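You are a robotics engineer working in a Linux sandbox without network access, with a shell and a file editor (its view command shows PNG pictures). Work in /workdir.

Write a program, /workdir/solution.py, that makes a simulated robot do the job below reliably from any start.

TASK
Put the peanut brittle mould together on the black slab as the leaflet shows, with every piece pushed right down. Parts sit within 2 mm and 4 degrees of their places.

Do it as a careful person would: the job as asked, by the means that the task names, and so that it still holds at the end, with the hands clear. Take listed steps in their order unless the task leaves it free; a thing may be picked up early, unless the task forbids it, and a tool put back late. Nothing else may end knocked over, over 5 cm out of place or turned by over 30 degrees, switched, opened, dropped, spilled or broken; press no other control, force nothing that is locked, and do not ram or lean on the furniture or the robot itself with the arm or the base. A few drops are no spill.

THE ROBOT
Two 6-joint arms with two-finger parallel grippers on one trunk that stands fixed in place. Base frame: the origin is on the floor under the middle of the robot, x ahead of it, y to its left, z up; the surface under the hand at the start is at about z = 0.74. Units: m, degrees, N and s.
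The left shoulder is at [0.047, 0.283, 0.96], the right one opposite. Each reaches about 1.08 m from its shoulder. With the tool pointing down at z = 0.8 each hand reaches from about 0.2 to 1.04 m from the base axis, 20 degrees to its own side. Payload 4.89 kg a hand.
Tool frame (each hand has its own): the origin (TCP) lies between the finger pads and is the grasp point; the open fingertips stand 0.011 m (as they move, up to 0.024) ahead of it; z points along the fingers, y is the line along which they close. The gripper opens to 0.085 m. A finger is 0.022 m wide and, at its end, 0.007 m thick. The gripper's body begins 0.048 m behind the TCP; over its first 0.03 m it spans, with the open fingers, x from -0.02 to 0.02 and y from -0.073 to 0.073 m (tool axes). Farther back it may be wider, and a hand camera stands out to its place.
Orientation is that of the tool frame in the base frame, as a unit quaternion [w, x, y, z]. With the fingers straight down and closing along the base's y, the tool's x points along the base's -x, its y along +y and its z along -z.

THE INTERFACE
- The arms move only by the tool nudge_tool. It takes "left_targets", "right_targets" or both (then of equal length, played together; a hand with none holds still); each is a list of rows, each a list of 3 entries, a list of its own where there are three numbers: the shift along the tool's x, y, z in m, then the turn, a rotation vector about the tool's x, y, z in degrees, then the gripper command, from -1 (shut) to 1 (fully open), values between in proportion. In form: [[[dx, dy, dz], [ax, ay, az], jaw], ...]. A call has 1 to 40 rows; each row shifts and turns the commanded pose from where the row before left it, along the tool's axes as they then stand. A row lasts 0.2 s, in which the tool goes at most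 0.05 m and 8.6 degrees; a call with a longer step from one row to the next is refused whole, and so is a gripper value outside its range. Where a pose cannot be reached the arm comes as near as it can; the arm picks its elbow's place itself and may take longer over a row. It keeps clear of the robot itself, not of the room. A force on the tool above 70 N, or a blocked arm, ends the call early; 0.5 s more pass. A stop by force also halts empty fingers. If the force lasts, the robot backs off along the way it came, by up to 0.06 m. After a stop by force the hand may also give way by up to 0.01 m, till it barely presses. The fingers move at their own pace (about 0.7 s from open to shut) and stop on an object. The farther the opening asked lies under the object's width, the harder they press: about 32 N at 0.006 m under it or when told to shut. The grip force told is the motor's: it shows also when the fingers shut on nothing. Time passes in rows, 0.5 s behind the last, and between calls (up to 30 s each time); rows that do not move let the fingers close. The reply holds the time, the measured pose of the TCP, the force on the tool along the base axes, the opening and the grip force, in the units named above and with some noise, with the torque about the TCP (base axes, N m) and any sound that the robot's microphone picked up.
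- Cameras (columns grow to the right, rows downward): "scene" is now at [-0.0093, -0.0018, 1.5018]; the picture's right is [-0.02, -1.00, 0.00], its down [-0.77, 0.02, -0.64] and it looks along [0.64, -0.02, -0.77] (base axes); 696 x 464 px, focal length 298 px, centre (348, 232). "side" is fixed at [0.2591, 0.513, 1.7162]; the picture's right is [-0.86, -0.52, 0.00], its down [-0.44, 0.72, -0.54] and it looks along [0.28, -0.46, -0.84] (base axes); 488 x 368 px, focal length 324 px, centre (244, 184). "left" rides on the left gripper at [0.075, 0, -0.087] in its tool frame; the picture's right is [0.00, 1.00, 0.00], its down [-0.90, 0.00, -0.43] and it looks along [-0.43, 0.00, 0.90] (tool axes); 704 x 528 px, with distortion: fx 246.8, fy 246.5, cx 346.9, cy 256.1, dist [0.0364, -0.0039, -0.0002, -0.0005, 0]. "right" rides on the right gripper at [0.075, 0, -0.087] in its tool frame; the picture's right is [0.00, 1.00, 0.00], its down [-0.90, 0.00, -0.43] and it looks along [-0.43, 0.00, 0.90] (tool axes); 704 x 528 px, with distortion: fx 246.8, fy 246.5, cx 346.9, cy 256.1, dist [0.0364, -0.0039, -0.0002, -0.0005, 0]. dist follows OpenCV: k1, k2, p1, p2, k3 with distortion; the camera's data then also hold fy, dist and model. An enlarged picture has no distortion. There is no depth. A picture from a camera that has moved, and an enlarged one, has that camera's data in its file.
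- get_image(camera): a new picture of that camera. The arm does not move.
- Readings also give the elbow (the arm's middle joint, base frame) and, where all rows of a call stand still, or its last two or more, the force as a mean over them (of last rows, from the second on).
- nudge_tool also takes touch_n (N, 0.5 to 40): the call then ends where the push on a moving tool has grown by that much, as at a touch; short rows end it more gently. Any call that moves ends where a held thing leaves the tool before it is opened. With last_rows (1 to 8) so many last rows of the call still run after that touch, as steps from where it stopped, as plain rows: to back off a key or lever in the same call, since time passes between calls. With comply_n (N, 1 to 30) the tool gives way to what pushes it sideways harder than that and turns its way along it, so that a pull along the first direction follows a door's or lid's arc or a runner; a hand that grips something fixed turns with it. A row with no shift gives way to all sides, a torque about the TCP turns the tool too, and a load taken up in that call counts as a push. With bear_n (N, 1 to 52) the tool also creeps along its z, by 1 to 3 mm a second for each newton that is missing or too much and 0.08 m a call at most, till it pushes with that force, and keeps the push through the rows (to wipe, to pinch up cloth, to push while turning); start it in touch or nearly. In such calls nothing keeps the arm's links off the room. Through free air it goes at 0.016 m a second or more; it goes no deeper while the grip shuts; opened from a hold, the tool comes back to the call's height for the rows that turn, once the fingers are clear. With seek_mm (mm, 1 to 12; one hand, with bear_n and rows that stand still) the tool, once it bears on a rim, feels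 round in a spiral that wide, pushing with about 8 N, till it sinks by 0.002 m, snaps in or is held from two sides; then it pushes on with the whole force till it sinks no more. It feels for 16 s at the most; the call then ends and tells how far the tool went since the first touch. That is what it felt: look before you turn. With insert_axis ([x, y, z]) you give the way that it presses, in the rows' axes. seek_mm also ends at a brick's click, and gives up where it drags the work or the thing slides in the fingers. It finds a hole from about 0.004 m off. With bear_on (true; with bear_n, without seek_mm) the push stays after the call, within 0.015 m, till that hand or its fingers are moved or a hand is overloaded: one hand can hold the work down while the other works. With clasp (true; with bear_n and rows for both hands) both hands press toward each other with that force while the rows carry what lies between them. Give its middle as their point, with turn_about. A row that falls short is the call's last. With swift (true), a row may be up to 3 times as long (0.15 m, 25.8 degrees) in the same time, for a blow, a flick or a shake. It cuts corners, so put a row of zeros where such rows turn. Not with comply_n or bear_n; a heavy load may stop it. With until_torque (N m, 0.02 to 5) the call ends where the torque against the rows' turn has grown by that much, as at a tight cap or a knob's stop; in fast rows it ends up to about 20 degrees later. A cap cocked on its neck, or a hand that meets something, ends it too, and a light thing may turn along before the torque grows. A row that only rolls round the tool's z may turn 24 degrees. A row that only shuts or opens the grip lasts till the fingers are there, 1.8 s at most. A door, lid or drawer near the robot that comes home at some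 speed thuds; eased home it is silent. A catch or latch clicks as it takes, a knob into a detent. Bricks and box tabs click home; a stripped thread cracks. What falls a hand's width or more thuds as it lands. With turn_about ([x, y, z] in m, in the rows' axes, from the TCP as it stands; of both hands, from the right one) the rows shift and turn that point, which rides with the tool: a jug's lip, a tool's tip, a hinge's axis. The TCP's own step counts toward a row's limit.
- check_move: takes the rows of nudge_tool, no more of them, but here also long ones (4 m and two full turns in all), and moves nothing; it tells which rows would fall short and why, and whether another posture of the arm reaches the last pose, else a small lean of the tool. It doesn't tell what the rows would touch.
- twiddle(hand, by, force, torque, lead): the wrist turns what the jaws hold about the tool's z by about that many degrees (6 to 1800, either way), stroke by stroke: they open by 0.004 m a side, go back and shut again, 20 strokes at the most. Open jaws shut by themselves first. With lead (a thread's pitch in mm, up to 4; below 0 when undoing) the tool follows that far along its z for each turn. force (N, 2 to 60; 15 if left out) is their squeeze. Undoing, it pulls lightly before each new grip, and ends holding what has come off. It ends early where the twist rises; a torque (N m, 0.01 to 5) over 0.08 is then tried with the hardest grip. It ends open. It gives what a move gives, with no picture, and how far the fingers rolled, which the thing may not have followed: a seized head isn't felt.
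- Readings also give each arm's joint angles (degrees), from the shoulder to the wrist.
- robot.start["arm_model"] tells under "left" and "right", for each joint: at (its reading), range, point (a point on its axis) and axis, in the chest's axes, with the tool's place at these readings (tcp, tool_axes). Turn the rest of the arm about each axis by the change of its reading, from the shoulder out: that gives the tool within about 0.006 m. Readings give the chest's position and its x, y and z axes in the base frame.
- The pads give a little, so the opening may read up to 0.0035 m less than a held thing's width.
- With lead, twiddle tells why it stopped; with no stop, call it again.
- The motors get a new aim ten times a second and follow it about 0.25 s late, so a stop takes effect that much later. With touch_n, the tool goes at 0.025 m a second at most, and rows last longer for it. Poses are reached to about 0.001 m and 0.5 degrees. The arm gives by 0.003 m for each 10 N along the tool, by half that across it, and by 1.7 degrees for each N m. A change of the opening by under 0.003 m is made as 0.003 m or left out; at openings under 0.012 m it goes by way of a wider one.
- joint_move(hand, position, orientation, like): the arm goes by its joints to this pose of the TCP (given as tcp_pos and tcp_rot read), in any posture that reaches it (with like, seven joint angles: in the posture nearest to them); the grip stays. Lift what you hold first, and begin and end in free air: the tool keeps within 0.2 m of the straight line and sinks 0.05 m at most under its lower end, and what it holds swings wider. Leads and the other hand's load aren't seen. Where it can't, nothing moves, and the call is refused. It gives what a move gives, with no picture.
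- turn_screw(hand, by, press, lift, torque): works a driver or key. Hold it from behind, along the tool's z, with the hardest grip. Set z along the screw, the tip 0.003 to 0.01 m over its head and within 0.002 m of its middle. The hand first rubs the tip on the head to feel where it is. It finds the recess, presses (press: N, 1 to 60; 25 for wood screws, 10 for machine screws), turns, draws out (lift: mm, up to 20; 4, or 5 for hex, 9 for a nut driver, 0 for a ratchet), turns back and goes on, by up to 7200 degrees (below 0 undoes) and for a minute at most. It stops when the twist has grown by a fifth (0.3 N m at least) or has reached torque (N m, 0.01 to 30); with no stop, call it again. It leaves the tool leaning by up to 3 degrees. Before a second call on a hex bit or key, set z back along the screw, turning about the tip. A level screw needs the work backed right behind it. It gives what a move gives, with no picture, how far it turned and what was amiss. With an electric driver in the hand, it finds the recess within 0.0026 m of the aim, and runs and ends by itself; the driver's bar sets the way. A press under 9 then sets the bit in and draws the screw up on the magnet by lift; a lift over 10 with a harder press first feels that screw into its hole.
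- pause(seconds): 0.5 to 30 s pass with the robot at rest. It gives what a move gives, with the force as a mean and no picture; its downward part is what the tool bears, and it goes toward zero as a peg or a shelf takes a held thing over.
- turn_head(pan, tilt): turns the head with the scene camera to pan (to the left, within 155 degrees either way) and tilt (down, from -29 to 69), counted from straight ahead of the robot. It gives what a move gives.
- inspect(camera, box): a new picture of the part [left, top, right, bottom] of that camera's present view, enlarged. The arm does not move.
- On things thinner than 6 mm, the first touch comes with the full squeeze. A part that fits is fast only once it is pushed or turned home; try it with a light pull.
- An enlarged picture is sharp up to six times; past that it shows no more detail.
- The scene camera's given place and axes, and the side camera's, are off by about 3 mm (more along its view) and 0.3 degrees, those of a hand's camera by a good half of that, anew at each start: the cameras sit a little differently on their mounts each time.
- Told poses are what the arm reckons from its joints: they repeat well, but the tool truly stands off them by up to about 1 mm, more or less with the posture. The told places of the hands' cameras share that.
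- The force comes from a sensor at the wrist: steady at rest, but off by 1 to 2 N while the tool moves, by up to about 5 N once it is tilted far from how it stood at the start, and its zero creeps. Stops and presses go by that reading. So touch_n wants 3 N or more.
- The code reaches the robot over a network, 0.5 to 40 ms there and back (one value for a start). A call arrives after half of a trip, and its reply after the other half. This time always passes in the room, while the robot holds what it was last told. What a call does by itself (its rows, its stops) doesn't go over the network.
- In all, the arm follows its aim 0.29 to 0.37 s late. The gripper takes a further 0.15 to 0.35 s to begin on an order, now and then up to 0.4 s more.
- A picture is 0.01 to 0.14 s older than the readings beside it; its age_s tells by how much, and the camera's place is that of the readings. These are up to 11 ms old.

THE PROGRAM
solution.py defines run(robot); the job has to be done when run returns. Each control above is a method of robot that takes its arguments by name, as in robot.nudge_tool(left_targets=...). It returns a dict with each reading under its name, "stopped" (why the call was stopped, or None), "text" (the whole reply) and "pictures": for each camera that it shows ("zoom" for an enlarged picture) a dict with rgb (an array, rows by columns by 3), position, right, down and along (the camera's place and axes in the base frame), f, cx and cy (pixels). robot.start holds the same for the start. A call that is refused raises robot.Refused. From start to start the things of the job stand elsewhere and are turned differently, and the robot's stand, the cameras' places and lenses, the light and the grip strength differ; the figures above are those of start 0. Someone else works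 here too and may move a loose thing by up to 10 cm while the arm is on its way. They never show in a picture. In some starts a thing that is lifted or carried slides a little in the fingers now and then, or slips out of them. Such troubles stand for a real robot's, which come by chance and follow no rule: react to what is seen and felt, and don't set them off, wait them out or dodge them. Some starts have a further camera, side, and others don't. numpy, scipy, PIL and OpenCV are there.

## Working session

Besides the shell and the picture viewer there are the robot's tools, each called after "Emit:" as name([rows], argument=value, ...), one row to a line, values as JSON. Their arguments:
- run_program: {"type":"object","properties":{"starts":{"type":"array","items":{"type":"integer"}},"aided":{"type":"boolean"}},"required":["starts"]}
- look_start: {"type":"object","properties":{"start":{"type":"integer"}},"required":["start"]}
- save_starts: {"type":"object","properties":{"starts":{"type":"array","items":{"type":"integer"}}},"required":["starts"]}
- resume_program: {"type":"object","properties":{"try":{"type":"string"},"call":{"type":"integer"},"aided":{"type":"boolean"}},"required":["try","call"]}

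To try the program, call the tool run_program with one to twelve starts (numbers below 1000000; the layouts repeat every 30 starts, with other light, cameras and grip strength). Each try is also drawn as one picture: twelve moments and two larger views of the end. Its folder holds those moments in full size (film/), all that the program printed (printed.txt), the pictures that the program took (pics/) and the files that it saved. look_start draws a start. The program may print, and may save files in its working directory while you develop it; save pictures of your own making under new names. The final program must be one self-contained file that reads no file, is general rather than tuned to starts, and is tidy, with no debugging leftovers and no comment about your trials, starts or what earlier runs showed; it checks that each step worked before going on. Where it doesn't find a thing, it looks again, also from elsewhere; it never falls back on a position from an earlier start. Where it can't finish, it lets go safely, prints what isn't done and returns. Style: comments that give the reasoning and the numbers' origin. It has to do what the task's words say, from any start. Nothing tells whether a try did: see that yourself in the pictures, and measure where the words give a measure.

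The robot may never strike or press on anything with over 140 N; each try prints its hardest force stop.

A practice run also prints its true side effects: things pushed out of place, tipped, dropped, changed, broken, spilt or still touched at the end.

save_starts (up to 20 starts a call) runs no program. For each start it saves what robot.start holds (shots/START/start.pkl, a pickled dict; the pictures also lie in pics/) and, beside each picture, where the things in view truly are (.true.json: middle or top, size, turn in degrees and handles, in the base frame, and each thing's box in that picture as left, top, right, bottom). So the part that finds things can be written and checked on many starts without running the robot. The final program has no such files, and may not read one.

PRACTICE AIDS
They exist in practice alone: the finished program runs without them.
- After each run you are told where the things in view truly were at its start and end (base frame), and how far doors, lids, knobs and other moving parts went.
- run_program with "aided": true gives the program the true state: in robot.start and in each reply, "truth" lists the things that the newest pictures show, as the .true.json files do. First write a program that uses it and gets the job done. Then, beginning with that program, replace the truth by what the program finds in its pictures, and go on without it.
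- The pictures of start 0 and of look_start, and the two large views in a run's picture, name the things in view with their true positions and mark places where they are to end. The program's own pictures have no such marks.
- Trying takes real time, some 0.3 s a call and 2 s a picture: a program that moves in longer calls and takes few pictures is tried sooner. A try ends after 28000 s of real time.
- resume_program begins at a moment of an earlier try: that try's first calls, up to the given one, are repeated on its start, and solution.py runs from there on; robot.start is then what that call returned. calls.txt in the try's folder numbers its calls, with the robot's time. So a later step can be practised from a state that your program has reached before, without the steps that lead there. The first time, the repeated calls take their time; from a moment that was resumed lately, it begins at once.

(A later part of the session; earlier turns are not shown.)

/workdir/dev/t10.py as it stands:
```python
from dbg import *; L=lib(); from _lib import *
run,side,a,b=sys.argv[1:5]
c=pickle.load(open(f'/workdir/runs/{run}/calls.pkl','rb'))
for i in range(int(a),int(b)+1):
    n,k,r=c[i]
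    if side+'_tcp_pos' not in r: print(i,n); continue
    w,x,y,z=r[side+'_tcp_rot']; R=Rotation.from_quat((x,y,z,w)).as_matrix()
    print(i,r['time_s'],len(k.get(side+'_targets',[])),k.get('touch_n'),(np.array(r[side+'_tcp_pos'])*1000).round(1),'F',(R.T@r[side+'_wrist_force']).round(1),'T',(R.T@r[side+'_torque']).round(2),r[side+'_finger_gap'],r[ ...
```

Emit:
run_program(starts=[30,31,32,33,35,36,37,44], aided=true)

```text
start 30: the program ran to its end; ended at 1235 s after 540 calls; force stops 0; side effects: none; picture: runs/043_start30/film.png
truly, at the start (base frame, m): stone slab middle [0.603, 0.045, 0.759], turned -88.0 degrees; grooved rail middle [0.663, 0.458, 0.76], turned -18.0 degrees; grooved rail middle [0.651, 0.349, 0.764], turned 179.0 degrees; long divider middle [0.649, 0.301, 0.764], turned -1.0 degrees; long divider middle [0.648, 0.257, 0.764], turned -1.0 degrees; end wall middle [0.637, -0.372, 0.764], turned -8.0 degrees; end wall middle [0.588, -0.479, 0.759], turned 44.0 degrees; short divider middle [0.664, -0.177, 0.764], turned -8.0 degrees; short divider middle [0.659, -0.216, 0.764], turned -8.0 degrees; short divider middle [0.653, -0.255, 0.764], turned -8.0 degrees; short divider middle [0.648, -0.293, 0.764], turned -8.0 degrees; short divider middle [0.642, -0.332, 0.764], turned -8.0 degrees; rail board middle [0.65, 0.331, 0.75], turned -91.0 degrees; divider board middle [0.647, -0.296, 0.75], turned -98.0 degrees; leaflet middle [0.918, 0.047, 0.873], turned -89.0 degrees; napkin middle [0.406, -0.679, 0.755], its own corners [[0.432, -0.654, 0.74], [0.476, -0.714, 0.759], [0.418, -0.81, 0.741], [0.295, -0.589, 0.741]], 38% lying open
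truly, at the end (base frame, m): stone slab middle [0.602, 0.049, 0.759], turned -88.0 degrees; grooved rail middle [0.53, 0.046, 0.772], turned 92.0 degrees; grooved rail middle [0.675, 0.051, 0.772], turned 92.0 degrees; long divider middle [0.649, 0.303, 0.764], turned -2.0 degrees; long divider middle [0.627, 0.049, 0.781], turned -86.0 degrees; end wall middle [0.606, -0.06, 0.772], turned -178.0 degrees; end wall middle [0.598, 0.156, 0.772], turned 2.0 degrees; short divider middle [0.664, -0.178, 0.764], turned -8.0 degrees; short divider middle [0.659, -0.216, 0.764], turned -8.0 degrees; short divider middle [0.653, -0.256, 0.764], turned -8.0 degrees; short divider middle [0.648, -0.294, 0.764], turned -8.0 degrees; short divider middle [0.642, -0.332, 0.764], turned -8.0 degrees; napkin middle [0.406, -0.679, 0.755], its own corners [[0.432, -0.654, 0.74], [0.476, -0.714, 0.759], [0.418, -0.81, 0.741], [0.295, -0.589, 0.741]], 38% lying open; rail board middle [0.65, 0.333, 0.75], turned -92.0 degrees; divider board middle [0.647, -0.297, 0.75], turned -98.0 degrees
Not done, since no way for the left arm to [0.6  0.16 0.82].  Not in the mould: long divider, long divider, short divider, short divider, short divider, short divider, short divider

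start 31: the program ran to its end; ended at 1133 s after 514 calls; force stops 0; side effects: none; picture: runs/043_start31/film.png
truly, at the start (base frame, m): stone slab middle [0.562, 0.095, 0.759], turned -94.0 degrees; grooved rail middle [0.607, 0.446, 0.764], turned -1.0 degrees; grooved rail middle [0.606, 0.394, 0.764], turned 179.0 degrees; long divider middle [0.605, 0.346, 0.764], turned -1.0 degrees; long divider middle [0.604, 0.302, 0.764], turned -1.0 degrees; end wall middle [0.572, -0.429, 0.745], turned -134.0 degrees; end wall middle [0.64, -0.393, 0.762], turned 84.0 degrees; short divider middle [0.597, -0.108, 0.764], turned -5.0 degrees; short divider middle [0.594, -0.147, 0.764], turned -5.0 degrees; short divider middle [0.591, -0.186, 0.764], turned -5.0 degrees; short divider middle [0.587, -0.225, 0.764], turned -5.0 degrees; short divider middle [0.584, -0.264, 0.764], turned -5.0 degrees; rail board middle [0.605, 0.376, 0.75], turned -91.0 degrees; leaflet middle [0.87, 0.08, 0.873], turned -90.0 degrees; divider board middle [0.587, -0.228, 0.75], turned -95.0 degrees
truly, at the end (base frame, m): stone slab middle [0.563, 0.095, 0.759], turned -94.0 degrees; grooved rail middle [0.49, 0.101, 0.772], turned 86.0 degrees; grooved rail middle [0.636, 0.091, 0.773], turned -94.0 degrees; long divider middle [0.609, 0.356, 0.751], turned 0.0 degrees; long divider middle [0.584, 0.095, 0.774], turned 86.0 degrees; end wall middle [0.556, -0.012, 0.772], turned -4.0 degrees; end wall middle [0.57, 0.203, 0.772], turned -4.0 degrees; short divider middle [0.597, -0.108, 0.764], turned -5.0 degrees; short divider middle [0.594, -0.148, 0.764], turned -5.0 degrees; short divider middle [0.591, -0.186, 0.764], turned -5.0 degrees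; short divider middle [0.587, -0.225, 0.764], turned -5.0 degrees; short divider middle [0.584, -0.264, 0.764], turned -5.0 degrees; rail board middle [0.606, 0.365, 0.75], turned -90.0 degrees; napkin middle [0.356, -0.629, 0.755], its own corners [[0.382, -0.604, 0.74], [0.426, -0.664, 0.759], [0.368, -0.76, 0.741], [0.245, -0.539, 0.741]], 38% lying open; divider board middle [0.587, -0.228, 0.75], turned -95.0 degrees
Not done, since the fingers did not get the long divider.  Not in the mould: long divider, short divider, short divider, short divider, short divider, short divider

start 32: the program ran to its end; ended at 1101 s after 493 calls; force stops 0; side effects: none; picture: runs/043_start32/film.png
truly, at the start (base frame, m): stone slab middle [0.609, 0.121, 0.759], turned -91.0 degrees; grooved rail middle [0.626, 0.526, 0.762], turned 165.0 degrees; grooved rail middle [0.632, 0.432, 0.764], turned -175.0 degrees; long divider middle [0.636, 0.384, 0.764], turned 5.0 degrees; long divider middle [0.639, 0.34, 0.764], turned 5.0 degrees; end wall middle [0.729, -0.353, 0.745], turned -129.0 degrees; end wall middle [0.572, -0.388, 0.754], turned 136.0 degrees; short divider middle [0.628, -0.075, 0.764], turned 2.0 degrees; short divider middle [0.629, -0.114, 0.764], turned 2.0 degrees; short divider middle [0.631, -0.153, 0.764], turned 2.0 degrees; short divider middle [0.633, -0.192, 0.764], turned 2.0 degrees; short divider middle [0.634, -0.231, 0.764], turned 2.0 degrees; divider board middle [0.633, -0.195, 0.75], turned -88.0 degrees; rail board middle [0.633, 0.414, 0.75], turned -85.0 degrees
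truly, at the end (base frame, m): stone slab middle [0.61, 0.121, 0.759], turned -91.0 degrees; grooved rail middle [0.537, 0.122, 0.772], turned -91.0 degrees; grooved rail middle [0.683, 0.12, 0.772], turned -91.0 degrees; long divider middle [0.642, 0.318, 0.751], turned 16.0 degrees; long divider middle [0.632, 0.121, 0.772], turned 89.0 degrees; end wall middle [0.609, 0.013, 0.772], turned -1.0 degrees; end wall middle [0.612, 0.229, 0.772], turned 179.0 degrees; short divider middle [0.628, -0.075, 0.764], turned 2.0 degrees; short divider middle [0.63, -0.114, 0.764], turned 2.0 degrees; short divider middle [0.631, -0.153, 0.764], turned 2.0 degrees; short divider middle [0.633, -0.192, 0.764], turned 2.0 degrees; short divider middle [0.634, -0.231, 0.764], turned 2.0 degrees; napkin middle [0.406, -0.579, 0.755], its own corners [[0.432, -0.554, 0.74], [0.476, -0.614, 0.759], [0.418, -0.71, 0.741], [0.295, -0.489, 0.741]], 38% lying open; rail board middle [0.648, 0.394, 0.75], turned -89.0 degrees; divider board middle [0.633, -0.195, 0.75], turned -88.0 degrees
Not done, since the fingers did not get the long divider.  Not in the mould: long divider, short divider, short divider, short divider, short divider, short divider

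start 33: the program ran to its end; ended at 1141 s after 514 calls; force stops 1, the hardest at 70 N; side effects: none; picture: runs/043_start33/film.png
truly, at the start (base frame, m): stone slab middle [0.744, 0.13, 0.759], turned -85.0 degrees; grooved rail middle [0.665, 0.538, 0.761], turned -25.0 degrees; grooved rail middle [0.744, 0.432, 0.764], turned -178.0 degrees; long divider middle [0.746, 0.384, 0.764], turned 2.0 degrees; long divider middle [0.747, 0.34, 0.764], turned 2.0 degrees; end wall middle [0.749, -0.354, 0.762], turned -100.0 degrees; end wall middle [0.665, -0.387, 0.754], turned 135.0 degrees; short divider middle [0.725, -0.075, 0.764], turned 0.0 degrees; short divider middle [0.725, -0.114, 0.764], turned 0.0 degrees; short divider middle [0.725, -0.153, 0.764], turned 0.0 degrees; short divider middle [0.725, -0.192, 0.764], turned 0.0 degrees; short divider middle [0.725, -0.231, 0.764], turned 0.0 degrees; divider board middle [0.725, -0.195, 0.75], turned -90.0 degrees; rail board middle [0.745, 0.414, 0.75], turned -88.0 degrees
truly, at the end (base frame, m): stone slab middle [0.744, 0.13, 0.759], turned -85.0 degrees; grooved rail middle [0.672, 0.123, 0.772], turned 95.0 degrees; grooved rail middle [0.817, 0.137, 0.772], turned -85.0 degrees; long divider middle [0.766, 0.132, 0.772], turned -85.0 degrees; long divider middle [0.516, -0.028, 0.741], turned -6.0 degrees; end wall middle [0.735, 0.238, 0.772], turned -174.0 degrees; end wall middle [0.754, 0.023, 0.772], turned -175.0 degrees; short divider middle [0.725, -0.075, 0.764], turned 0.0 degrees; short divider middle [0.725, -0.114, 0.764], turned 0.0 degrees; short divider middle [0.725, -0.153, 0.764], turned 0.0 degrees; short divider middle [0.725, -0.192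, 0.764], turned 0.0 degrees; short divider middle [0.725, -0.231, 0.764], turned 0.0 degrees; napkin middle [0.506, -0.579, 0.755], its own corners [[0.532, -0.554, 0.74], [0.576, -0.614, 0.759], [0.518, -0.71, 0.741], [0.395, -0.489, 0.741]], 38% lying open
Not done, since the fingers did not get the long divider.  Not in the mould: long divider, short divider, short divider, short divider, short divider, short divider

start 35: the program ran to its end; ended at 570 s after 276 calls; force stops 1, the hardest at 70 N; side effects: none; picture: runs/043_start35/film.png
truly, at the start (base frame, m): stone slab middle [0.639, -0.013, 0.759], turned -95.0 degrees; grooved rail middle [0.575, 0.372, 0.764], turned 169.0 degrees; grooved rail middle [0.653, 0.298, 0.764], turned 175.0 degrees; long divider middle [0.649, 0.251, 0.764], turned -5.0 degrees; long divider middle [0.645, 0.207, 0.764], turned -5.0 degrees; end wall middle [0.637, -0.417, 0.764], turned 1.0 degrees; end wall middle [0.583, -0.509, 0.76], turned 37.0 degrees; short divider middle [0.635, -0.22, 0.764], turned 1.0 degrees; short divider middle [0.635, -0.259, 0.764], turned 1.0 degrees; short divider middle [0.635, -0.298, 0.764], turned 1.0 degrees; short divider middle [0.636, -0.337, 0.764], turned 1.0 degrees; short divider middle [0.636, -0.376, 0.764], turned 1.0 degrees; rail board middle [0.651, 0.28, 0.75], turned -95.0 degrees; divider board middle [0.636, -0.34, 0.75], turned -89.0 degrees; leaflet middle [0.92, -0.02, 0.873], turned -90.0 degrees
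truly, at the end (base frame, m): stone slab middle [0.639, -0.012, 0.759], turned -95.0 degrees; grooved rail middle [0.566, -0.007, 0.772], turned 85.0 degrees; grooved rail middle [0.713, -0.018, 0.772], turned -95.0 degrees; long divider middle [0.649, 0.25, 0.764], turned -5.0 degrees; long divider middle [0.645, 0.207, 0.764], turned -5.0 degrees; end wall middle [0.649, 0.095, 0.772], turned -5.0 degrees; end wall middle [0.618, -0.282, 0.761], turned 1.0 degrees; short divider middle [0.635, -0.22, 0.764], turned 1.0 degrees; short divider middle [0.635, -0.259, 0.764], turned 1.0 degrees; short divider middle [0.635, -0.298, 0.764], turned 1.0 degrees; short divider middle [0.636, -0.337, 0.764], turned 1.0 degrees; short divider middle [0.636, -0.376, 0.764], turned 1.0 degrees; napkin middle [0.406, -0.729, 0.755], its own corners [[0.432, -0.704, 0.74], [0.476, -0.764, 0.759], [0.418, -0.86, 0.741], [0.295, -0.639, 0.741]], 38% lying open; rail board middle [0.651, 0.28, 0.75], turned -95.0 degrees; divider board middle [0.636, -0.34, 0.75], turned -89.0 degrees
Not done, since no end wall can be got hold of.  Not in the mould: end wall, long divider, long divider, short divider, short divider, short divider, short divider, short divider

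start 36: the program ran to its end; ended at 1778 s after 809 calls; force stops 0; side effects: none; picture: runs/043_start36/film.png
truly, at the start (base frame, m): stone slab middle [0.603, 0.078, 0.759], turned -86.0 degrees; grooved rail middle [0.566, 0.527, 0.754], turned -180.0 degrees; grooved rail middle [0.586, 0.403, 0.764], turned -176.0 degrees; long divider middle [0.59, 0.355, 0.764], turned 4.0 degrees; long divider middle [0.593, 0.312, 0.764], turned 4.0 degrees; end wall middle [0.573, -0.444, 0.754], turned 43.0 degrees; end wall middle [0.49, -0.346, 0.764], turned -168.0 degrees; short divider middle [0.573, -0.125, 0.764], turned 0.0 degrees; short divider middle [0.573, -0.164, 0.764], turned 0.0 degrees; short divider middle [0.574, -0.203, 0.764], turned 0.0 degrees; short divider middle [0.574, -0.242, 0.764], turned 0.0 degrees; short divider middle [0.574, -0.281, 0.764], turned 0.0 degrees; leaflet middle [0.86, 0.097, 0.873], turned -91.0 degrees; rail board middle [0.588, 0.385, 0.75], turned -86.0 degrees; divider board middle [0.574, -0.245, 0.75], turned -90.0 degrees
truly, at the end (base frame, m): stone slab middle [0.605, 0.078, 0.759], turned -86.0 degrees; grooved rail middle [0.532, 0.073, 0.772], turned 94.0 degrees; grooved rail middle [0.678, 0.084, 0.772], turned -86.0 degrees; long divider middle [0.584, 0.077, 0.772], turned -86.0 degrees; long divider middle [0.626, 0.08, 0.772], turned -86.0 degrees; end wall middle [0.597, 0.186, 0.772], turned 4.0 degrees; end wall middle [0.612, -0.029, 0.772], turned 4.0 degrees; short divider middle [0.575, -0.096, 0.747], turned 0.0 degrees; short divider middle [0.599, 0.148, 0.772], turned 4.0 degrees; short divider middle [0.605, 0.079, 0.772], turned 4.0 degrees; short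 divider middle [0.602, 0.114, 0.772], turned 4.0 degrees; short divider middle [0.607, 0.043, 0.772], turned 4.0 degrees; rail board middle [0.588, 0.386, 0.75], turned -86.0 degrees; napkin middle [0.356, -0.629, 0.755], its own corners [[0.382, -0.604, 0.74], [0.426, -0.664, 0.759], [0.368, -0.76, 0.741], [0.245, -0.539, 0.741]], 38% lying open; divider board middle [0.574, -0.247, 0.75], turned -90.0 degrees
Not done, since no short divider can be got hold of.  Not in the mould: short divider

start 37: the program ran to its end; ended at 1165 s after 543 calls; force stops 2, the hardest at 70 N; side effects: none; picture: runs/043_start37/film.png
truly, at the start (base frame, m): stone slab middle [0.639, 0.133, 0.759], turned -87.0 degrees; grooved rail middle [0.665, 0.49, 0.764], turned 0.0 degrees; grooved rail middle [0.665, 0.438, 0.764], turned 180.0 degrees; long divider middle [0.665, 0.39, 0.764], turned 0.0 degrees; long divider middle [0.665, 0.346, 0.764], turned 0.0 degrees; end wall middle [0.531, -0.297, 0.754], turned 89.0 degrees; end wall middle [0.629, -0.362, 0.76], turned 70.0 degrees; short divider middle [0.628, -0.061, 0.764], turned 1.0 degrees; short divider middle [0.629, -0.1, 0.764], turned 1.0 degrees; short divider middle [0.63, -0.139, 0.764], turned 1.0 degrees; short divider middle [0.631, -0.178, 0.764], turned 1.0 degrees; short divider middle [0.632, -0.217, 0.764], turned 1.0 degrees; rail board middle [0.665, 0.42, 0.75], turned -90.0 degrees; divider board middle [0.631, -0.181, 0.75], turned -89.0 degrees; leaflet middle [0.92, 0.13, 0.873], turned -90.0 degrees
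truly, at the end (base frame, m): stone slab middle [0.64, 0.133, 0.759], turned -87.0 degrees; grooved rail middle [0.567, 0.13, 0.772], turned 93.0 degrees; grooved rail middle [0.713, 0.136, 0.772], turned -87.0 degrees; long divider middle [0.668, 0.344, 0.751], turned 2.0 degrees; long divider middle [0.662, 0.134, 0.772], turned -88.0 degrees; end wall middle [0.636, 0.241, 0.772], turned -177.0 degrees; end wall middle [0.645, 0.025, 0.772], turned 3.0 degrees; short divider middle [0.628, -0.061, 0.764], turned 1.0 degrees; short divider middle [0.629, -0.1, 0.764], turned 1.0 degrees; short divider middle [0.63, -0.139, 0.764], turned 1.0 degrees; short divider middle [0.631, -0.178, 0.764], turned 1.0 degrees; short divider middle [0.632, -0.217, 0.764], turned 1.0 degrees; napkin middle [0.406, -0.579, 0.755], its own corners [[0.432, -0.554, 0.74], [0.476, -0.614, 0.759], [0.418, -0.71, 0.741], [0.295, -0.489, 0.741]], 38% lying open; rail board middle [0.667, 0.397, 0.75], turned -88.0 degrees; divider board middle [0.631, -0.181, 0.75], turned -89.0 degrees
Not done, since the fingers did not get the long divider.  Not in the mould: long divider, short divider, short divider, short divider, short divider, short divider

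start 44: the program ran to its end; ended at 1876 s after 920 calls; force stops 1, the hardest at 70 N; side effects: none; picture: runs/043_start44/film.png
truly, at the start (base frame, m): stone slab middle [0.645, 0.081, 0.759], turned -98.0 degrees; grooved rail middle [0.712, 0.518, 0.751], turned -179.0 degrees; grooved rail middle [0.69, 0.404, 0.764], turned -173.0 degrees; long divider middle [0.696, 0.357, 0.764], turned 7.0 degrees; long divider middle [0.701, 0.313, 0.764], turned 7.0 degrees; end wall middle [0.777, -0.331, 0.754], turned -83.0 degrees; end wall middle [0.633, -0.42, 0.745], turned 17.0 degrees; short divider middle [0.675, -0.125, 0.764], turned 0.0 degrees; short divider middle [0.675, -0.164, 0.764], turned 0.0 degrees; short divider middle [0.675, -0.203, 0.764], turned 0.0 degrees; short divider middle [0.675, -0.242, 0.764], turned 0.0 degrees; short divider middle [0.675, -0.281, 0.764], turned 0.0 degrees; rail board middle [0.692, 0.387, 0.75], turned -83.0 degrees; divider board middle [0.675, -0.245, 0.75], turned -90.0 degrees; leaflet middle [0.97, 0.08, 0.873], turned -90.0 degrees
truly, at the end (base frame, m): stone slab middle [0.646, 0.082, 0.759], turned -98.0 degrees; grooved rail middle [0.718, 0.071, 0.772], turned 82.0 degrees; grooved rail middle [0.574, 0.092, 0.773], turned 82.0 degrees; long divider middle [0.626, 0.084, 0.772], turned 82.0 degrees; long divider middle [0.667, 0.079, 0.772], turned 82.0 degrees; end wall middle [0.662, 0.188, 0.772], turned 172.0 degrees; end wall middle [0.631, -0.025, 0.772], turned 172.0 degrees; short divider middle [0.656, 0.151, 0.772], turned -8.0 degrees; short divider middle [0.67, -0.087, 0.75], turned -5.0 degrees; short divider middle [0.651, 0.116, 0.772],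 turned -8.0 degrees; short divider middle [0.646, 0.081, 0.772], turned -8.0 degrees; short divider middle [0.642, 0.047, 0.772], turned -8.0 degrees; napkin middle [0.456, -0.629, 0.755], its own corners [[0.482, -0.604, 0.74], [0.526, -0.664, 0.759], [0.468, -0.76, 0.741], [0.345, -0.539, 0.741]], 38% lying open; rail board middle [0.692, 0.387, 0.75], turned -83.0 degrees; divider board middle [0.676, -0.243, 0.75], turned -90.0 degrees
Not done, since no short divider can be got hold of.  Not in the mould: short divider
```

```bash
cd /workdir; for d in runs/043*; do echo "== $d"; grep -E "FELL|TROUB" $d/log.txt | grep -v purpose | sed 's/TROUBLE //; s/ divider//; s/   FELL//; s/the fingers //' | cut -c1-75 | tr '\n' ' '; echo; done
```

```text
== runs/043_start30
[33]  ([0.663, 0.458, 0.76], 8, -18.0) ([0.647, 0.203, 0.781], 85, -135.0) [93]  [138]  ([0.628, -0.236, 0.761], 56, -8.0) ([0.588, -0.479, 0.759], 6, 44.0) [231]  ([0.478, -0.25, 0.745], 90, 7.0) [347]  ([0.611, 0.063, 0.776], 92, -73.0) [431] the long is not right down [449] no way for the left arm to [0.6  0.16 0.82] [472] the long does not come free [493] no way for the left arm to [0.6  0.16 0.82] [516] the long does not come free [537] no way for the left arm to [0.6  0.16 0.82] 
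== runs/043_start31
[33]  [80]  [125]  ([0.572, -0.429, 0.745], 90, -134.0) ([0.622, -0.182, 0.792], 0, 53. [197]  ([0.561, -0.39, 0.752], 94, -133.0) [329]  ([0.604, 0.25, 0.771], 90, 16.0) [403]  ([0.603, 0.366, 0.757], 117, -1.0) ([0.584, 0.095, 0.774], 2, 86.0) [420] did not get the long [437] did not get the long [454] did not get the long [471] did not get the long [494] did not get the long [511] did not get the long 
== runs/043_start32
[33]  ([0.626, 0.526, 0.762], 9, 165.0) ([0.659, 0.244, 0.782], 6, -131.0) [80]  ([0.574, 0.194, 0.769], 90, 92.0) [139]  ([0.729, -0.353, 0.745], 90, -129.0) ([0.585, -0.132, 0.761], 57, -1 [223]  ([0.687, -0.266, 0.773], 97, -117.0) [325]  ([0.644, 0.299, 0.756], 83, 10.0) [388]  ([0.633, 0.335, 0.751], 90, 20.0) [405] did not get the long [422] did not get the long [439] did not get the long [456] did not get the long [473] did not get the long [490] did not get the long 
== runs/043_start33
[31] a rail slipped out of the fingers [50]  ([0.665, 0.538, 0.761], 6, -25.0) ([0.768, 0.256, 0.779], 90, -126.0) [107]  [155]  ([0.674, -0.174, 0.792], 0, -102.0) ([0.665, -0.387, 0.754], 0, 135. [231]  ([0.676, -0.374, 0.751], 86, 132.0) [337]  ([0.75, 0.26, 0.781], 73, -26.0) [409] the long is not where it was [426] did not get the long [443] did not get the long [460] did not get the long [477] did not get the long [494] did not get the long [511] did not get the long 
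== runs/043_start35
[33]  [80]  [125]  ([0.648, -0.134, 0.789], 15, -4.0) ([0.583, -0.509, 0.76], 8, 37.0) [201]  ([0.618, -0.282, 0.761], 57, 1.0) [234] no end wall can be got hold of [241] no end wall can be got hold of [248] no end wall can be got hold of [255] no end wall can be got hold of [262] no end wall can be got hold of [275] no end wall can be got hold of 
== runs/043_start36
[33]  ([0.566, 0.527, 0.754], 0, -180.0) ([0.619, 0.27, 0.792], 0, -143.0) [80]  [97] a rail slipped out of the fingers [142]  ([0.573, -0.444, 0.754], 0, 43.0) ([0.52, -0.185, 0.76], 61, -179.0) [218]  ([0.461, 0.06, 0.755], 82, -43.0) [355]  ([0.609, 0.096, 0.776], 92, -73.0) [421]  ([0.581, 0.224, 0.774], 69, -21.0) [487]  ([0.575, -0.098, 0.748], 121, 0.0) [542]  ([0.575, -0.097, 0.747], 119, 0.0) ([0.576, -0.184, 0.757], 66, 0.0) [587]  ([0.575, -0.097, 0.747], 116, 0.0) ([0.576, -0.186, 0.757], 66, 0.0) [604] did not get the short [646] did not get the short [665]  ([0.575, -0.096, 0.747], 115, 0.0) ([0.611, 0.001, 0.788], 90, 3.0) [682] met something on their way down [699] met something on their way down [716] met something on their way down [764] no short can be got hold of [773] no short can be got hold of [780] no short can be got hold of [787] no short can be got hold of [794] no short can be got hold of [801] no short can be got hold of [808] no short can be got hold of 
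== runs/043_start37
[33]  [80]  ([0.628, 0.326, 0.788], 13, 33.0) [127]  ([0.616, 0.004, 0.763], 90, 40.0) ([0.629, -0.362, 0.76], 6, 70.0) [219]  ([0.634, -0.333, 0.762], 8, 60.0) [366]  ([0.647, 0.155, 0.776], 92, -71.0) [431]  ([0.663, 0.368, 0.751], 90, 0.0) [449] a long slipped out of the fingers [466] did not get the long [483] did not get the long [506] did not get the long [523] did not get the long [540] did not get the long 
== runs/043_start44
[33]  ([0.712, 0.518, 0.751], 90, -179.0) [48] met something on their way down [63] met something on their way down [115] met something on their way down [135]  ([0.609, 0.254, 0.757], 102, 174.0) [192]  [261]  ([0.57, -0.149, 0.745], 90, 94.0) [363]  ([0.694, 0.16, 0.783], 94, 60.0) [429]  ([0.667, 0.232, 0.777], 80, 40.0) [494]  [541]  ([0.674, -0.144, 0.757], 66, 0.0) [592]  ([0.674, -0.144, 0.757], 66, 0.0) ([0.66, 0.004, 0.788], 90, -2.0) [611] did not get the short [630] did not get the short [649] did not get the short [668] did not get the short [727]  ([0.674, -0.144, 0.757], 66, 0.0) ([0.675, -0.261, 0.757], 66, 0.0) [744] did not get the short [761] did not get the short [807] did not get the short [824] did not get the short [841] did not get the short [858] did not get the short [877]  ([0.67, -0.087, 0.75], 46, -5.0) [912] no short can be got hold of [919] no short can be got hold of 
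```

```bash
cd /workdir; cut -c1-170 runs/043_start33/log.txt | tail -42 | head -30
```

```text
[426]    shut 0.0 [-0.0461 -0.0004  0.0266]
[426] TROUBLE the fingers did not get the long divider
[435]    found long divider  [515.4  -8.5 742.3] yaw    1.34 pitch  0.03 roll -89.14 16.5
[435] choose right long divider  [515.4  -8.5 742.3] yaw    1.34 pitch  0.03 roll -89.14 cost 49.4 hold [ 46. -25.   0.] [ 0.    1.   -0.02] 0.044
[437]    measure [437] long divider  [511.8  -6.8 741.1] yaw    1.37 pitch -0.29 roll -89.09 moved [-3.5  1.3  1.8] [0.73 0.62 0.95]
[439]    measure [439] long divider  [512.2  -7.2 741.1] yaw    1.37 pitch -0.45 roll -89.15 moved [ 0.4 -0.  -0.4] [0.72 0.67 0.95]
[441]    touched, short by -3.5
[443]    shut 0.0 [-0.046   0.0013  0.0263]
[443] TROUBLE the fingers did not get the long divider
[452]    found long divider  [516.2 -11.8 742.8] yaw    0.17 pitch  0.06 roll -89.52 17.4
[452] choose right long divider  [516.2 -11.8 742.8] yaw    0.17 pitch  0.06 roll -89.52 cost 54.5 hold [-56. -25.   0.] [ 0.    1.   -0.01] 0.044
[454]    measure [454] long divider  [515.9 -11.2 741.4] yaw    0.16 pitch  0.20 roll -89.48 moved [-0.4  1.4  0.5] [0.69 0.58 0.95]
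[456]    measure [456] long divider  [516.1 -10.8 740.7] yaw    0.14 pitch  0.46 roll -89.51 moved [0.3 0.7 0.4] [0.61 0.61 0.95]
[458]    touched, short by -2.7
[460]    shut 0.0 [-0.0555  0.0002  0.0267]
[460] TROUBLE the fingers did not get the long divider
[469]    found long divider  [516.5 -16.8 742.2] yaw  178.85 pitch -0.09 roll  88.98 17.7
[469]    found long divider  [515.9  -3.5 756.9] yaw  178.84 pitch  0.20 roll  -8.14 3.8
[469] choose right long divider  [516.5 -16.8 742.2] yaw  178.85 pitch -0.09 roll  88.98 cost 59.3 hold [46. 25.  0.] [ 0.   -1.   -0.02] 0.044
[471]    measure [471] long divider  [515.9 -16.4 741.1] yaw  178.86 pitch -0.17 roll  88.79 moved [ 0.6 -1.1  0.4] [0.67 0.57 0.95]
[473]    measure [473] long divider  [516.  -15.9 740.9] yaw  178.84 pitch -0.38 roll  88.85 moved [-0.1 -0.1  0.5] [0.63 0.59 0.95]
[475]    touched, short by -3.2
[477]       STOP t 1053.5 stopped in row 1 (right hand): the force on the tool passed its limit at 70 N (the readings are from after the
[477]    shut 0.0 [-0.045  -0.0011  0.0264]
[477] TROUBLE the fingers did not get the long divider
[486]    found long divider  [517.2 -17.8 742.6] yaw  175.61 pitch -0.01 roll  89.85 17.0
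[486]    found long divider  [642.5  92.6 771.4] yaw   95.41 pitch -0.16 roll -31.49 3.6
[486] choose right long divider  [517.2 -17.8 742.6] yaw  175.61 pitch -0.01 roll  89.85 cost 64.3 hold [-46.  25.   0.] [ 0. -1. -0.] 0.044
[488]    measure [488] long divider  [513.7 -16.1 741. ] yaw  175.62 pitch  0.21 roll  89.72 moved [ 3.6 -1.5  1.5] [0.76 0.6  0.95]
[490]    measure [490] long divider  [513.8 -16.3 741.2] yaw  175.64 pitch  0.31 roll  89.65 moved [-0.2  0.2 -0.3] [0.73 0.69 0.95]
```

```bash
cd /workdir/dev; python3 t10.py 043_start33 right 438 444 | cut -c1-130; python3 t10.py 043_start33 right 457 460 | cut -c1-130;  cd ..; grep -h -A7 "choose.*divider.*roll *-\?\(8[0-9]\|9[0-9]\)\." runs/043*/log.txt | grep -E "choose|touched|shut|weight" | awk '/choose/{printf "\n%s %s z%s r%s ",$1,$4,$0~/\[ /?$9:$8,$(NF>0?15:0)} !/choose/{$1="";printf "%s;",$0}' | cut -c1-150
```

```text
438 975.6 11 None [558.2  -5.3 801.3] F [-0.1 -0.   0. ] T [ 0.01  0.03 -0.  ] 0.0445 0.0  []
439 inspect
440 977.6 2 5 [558.4  -5.6 770.6] F [ 0.2 -0.2 -0.2] T [-0.01 -0.01  0.01] 0.0445 0.1  []
441 980.3 14 4 [557.8  -5.9 762.4] F [ 0.3  0.  -0.5] T [ 0.03 -0.02  0.01] 0.0445 0.2 stopped in row 11 (right hand): the force o
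442 981.2 1 None [557.8  -5.6 763.6] F [-0.   0.2 -0.1] T [0.04 0.03 0.01] 0.0445 0.1  []
443 982.8 1 None [558.3  -4.7 767.2] F [-1.  -0.4 -8.6] T [ 0.04 -0.02 -0.01] 0.0 32.3  []
444 984.5 1 None [558.2  -4.9 767.6] F [-0.2 -0.1 -0.5] T [-0.03 -0.    0.02] 0.0121 0.0  []
457 1014.1 2 5 [459.8 -10.8 769.6] F [-0.3 -0.2  0.3] T [-0.03  0.02  0.  ] 0.0445 0.0  []
458 1016.5 13 4 [460.2 -10.9 762.8] F [-0.2 -0.4 -0.5] T [-0.06 -0.01  0.01] 0.0445 0.0 stopped in row 10 (right hand): the force 
459 1017.4 1 None [459.8 -11.1 763.7] F [ 0.  -0.4  0.2] T [-0.06 -0.03  0.01] 0.0445 0.1  []
460 1019.0 1 None [460.4 -10.9 767. ] F [ 1.9  0.4 -8.4] T [-0.03  0.11  0.03] 0.0 31.8  []

[358] long z776.2] rcost  touched, short by -6.2; shut 0.0276 [-0.0454 0.0002 0.0127]; weight [-0. -0.1 0.5];
[340] long zyaw rcost  touched, short by -4.8; shut 0.0276 [-0.0276 -0.0001 0.0066]; weight [0.2 0.2 0.7];
[429] long zyaw rcost  touched, short by -5.3; shut 0.0 [-0.0458 -0. 0.0251];
[446] long zyaw rcost  touched, short by -4.6; shut 0.0 [-0.0468 0.0007 0.0256];
[463] long zyaw rcost  touched, short by -5.4; shut 0.0 [-0.0556 -0.0015 0.0247];
[486] long zyaw rcost  touched, short by -5.2; shut 0.0 [-0.0461 -0.0014 0.0251];
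[503] long zyaw rcost  touched, short by -4.5; shut 0.0081 [-0.0336 -0.0029 0.0314];
[334] long zyaw rcost  touched, short by -7.5; shut 0.0276 [ 0.0466 -0.0001 0.0198]; weight [0. 0. 1.2];
[397] long zyaw rcost  touched, short by -3.7; shut 0.0 [-0.0469 0.0014 0.0265];
[414] long zyaw rcost  touched, short by -3.9; shut 0.0 [-0.0462 0.001 0.0267];
[431] long zyaw rcost  touched, short by -3.6; shut 0.0 [-0.0558 0.0009 0.0264];
[448] long zyaw rcost  touched, short by -3.7; shut 0.0 [-0.046 0.0005 0.0264];
[465] long zyaw rcost  touched, short by -3.5; shut 0.0 [-0.0461 0. 0.0266];
[482] long zyaw rcost  touched, short by -3.7; shut 0.0 [-0.057 0.0004 0.0265];
[418] long zyaw rcost  touched, short by -3.5; shut 0.0 [-0.0461 -0.0004 0.0266];
[435] long zyaw rcost  touched, short by -3.5; shut 0.0 [-0.046 0.0013 0.0263];
[452] long zyaw rcost  touched, short by -2.7; shut 0.0 [-0.0555 0.0002 0.0267];
[469] long zyaw rcost  touched, short by -3.2; shut 0.0 [-0.045 -0.0011 0.0264];
[486] long zyaw rcost  touched, short by -3.8; shut 0.0 [-0.0458 0.0013 0.0262];
[503] long zyaw rcost  touched, short by -3.2; shut 0.0 [-0.0569 0.0011 0.0261];
[366] long zyaw rcost  touched, short by -5.8; shut 0.0275 [-0.0463 -0. 0.0137]; weight [-0.1 0. 1.5];
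[676] short zyaw rcost  touched, short by 9.3;
[693] short z7.889e+02] rcost  touched, short by 9.4;
[710] short z7.897e+02] rcost  touched, short by 14.7;
[727] short zyaw rcost  touched, short by -1.4; shut 0.0281 [-0.0459 -0.0005 0.0204]; weight [0.4 0.1 0.9];
[377] long zyaw rcost  touched, short by -7.0; shut 0.0276 [-0.0456 0.0004 0.012 ]; weight [ 0.3 -0.1 1.1];
[440] long zyaw rcost  touched, short by -4.5; shut 0.0152 [-0.0449 -0.0006 0.026 ];
[458] long zyaw rcost  touched, short by -4.7; shut 0.0 [-0.0464 -0.0001 0.0255];
[475] long z] r89.85  touched, short by -4.9; shut 0.0 [-0.056 -0. 0.025];
[498] long z] r-89.60  touched, short by -4.5; shut 0.0 [-0.0343 0. 0.0258];
[515] long zyaw rcost  touched, short by -4.2; shut 0.0 [-0.0457 0.0003 0.0258];
[532] long zyaw rcost  touched, short by -4.9; shut 0.0 [-0.0559 -0. 0.0248];
[374] long zyaw rcost  shut 0.0277 [-0.0903 0.0007 -0.002 ]; weight [-0.2 0.2 0.8];
[440] long zyaw rcost  touched, short by -7.1; shut 0.0277 [-0.0348 0.0002 0.0044]; weight [ 0.3 -0.1 0.9];
[603] short zyaw rcost  touched, short by -5.8; shut 0.0 [-0.0453 0.0001 0.0239];
[622] short zyaw rcost  touched, short by -4.5; shut 0.0 [ 0.0463 -0.0009 0.0251];
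[641] short z787.5] rcost  touched, short by -6.2; shut 0.0 [-0.0458 0. 0.024 ];
[660] short zyaw rcost  touched, short by -4.3; shut 0.0 [ 0.0467 -0.0005 0.0256];
[679] short zyaw rcost  touched, short by -4.8; shut 0.028 [0.0454 0.0005 0.0224]; weight [-0. -0.8 2. ];
```

```bash
cd /workdir; ls; ls dev dev/src; wc -l dev/src/*.py
```

```text
dev
pics
runs
shots
solution.py
start0
dev:
_full.py
_lib.py
a_tmp.py
build.py
dbg.py
ed.py
embed.py
en.sh
hook.py
lib0.py
mont.py
pb.sh
src
src_bak_ctx6
src_bak_ctx7
src_bak_ctx8
src_bak_ctx9
sum.sh
t1.py
t10.py
t11.py
t12.py
t13.py
t14.py
t15.py
t16.py
t17.py
t18.py
t19.py
t2.py
t3.py
t4.py
t5.py
t6.py
t7.py
t8.py
t9.py
tr.py
util.py
x_base.py
x_cam.py
x_drop.py
x_enter.py
x_err.py
x_fine.py
x_go.py
x_look.py
x_one.py
x_probe.py
x_state.py
x_survey.py

dev/src:
a_base.py
b_shapes.py
c_vision.py
d_find.py
e_arm.py
e_grasp.py
f_job.py
g_job.py
   93 dev/src/a_base.py
  188 dev/src/b_shapes.py
  256 dev/src/c_vision.py
  217 dev/src/d_find.py
  195 dev/src/e_arm.py
   85 dev/src/e_grasp.py
  254 dev/src/f_job.py
  549 dev/src/g_job.py
 1837 total
```

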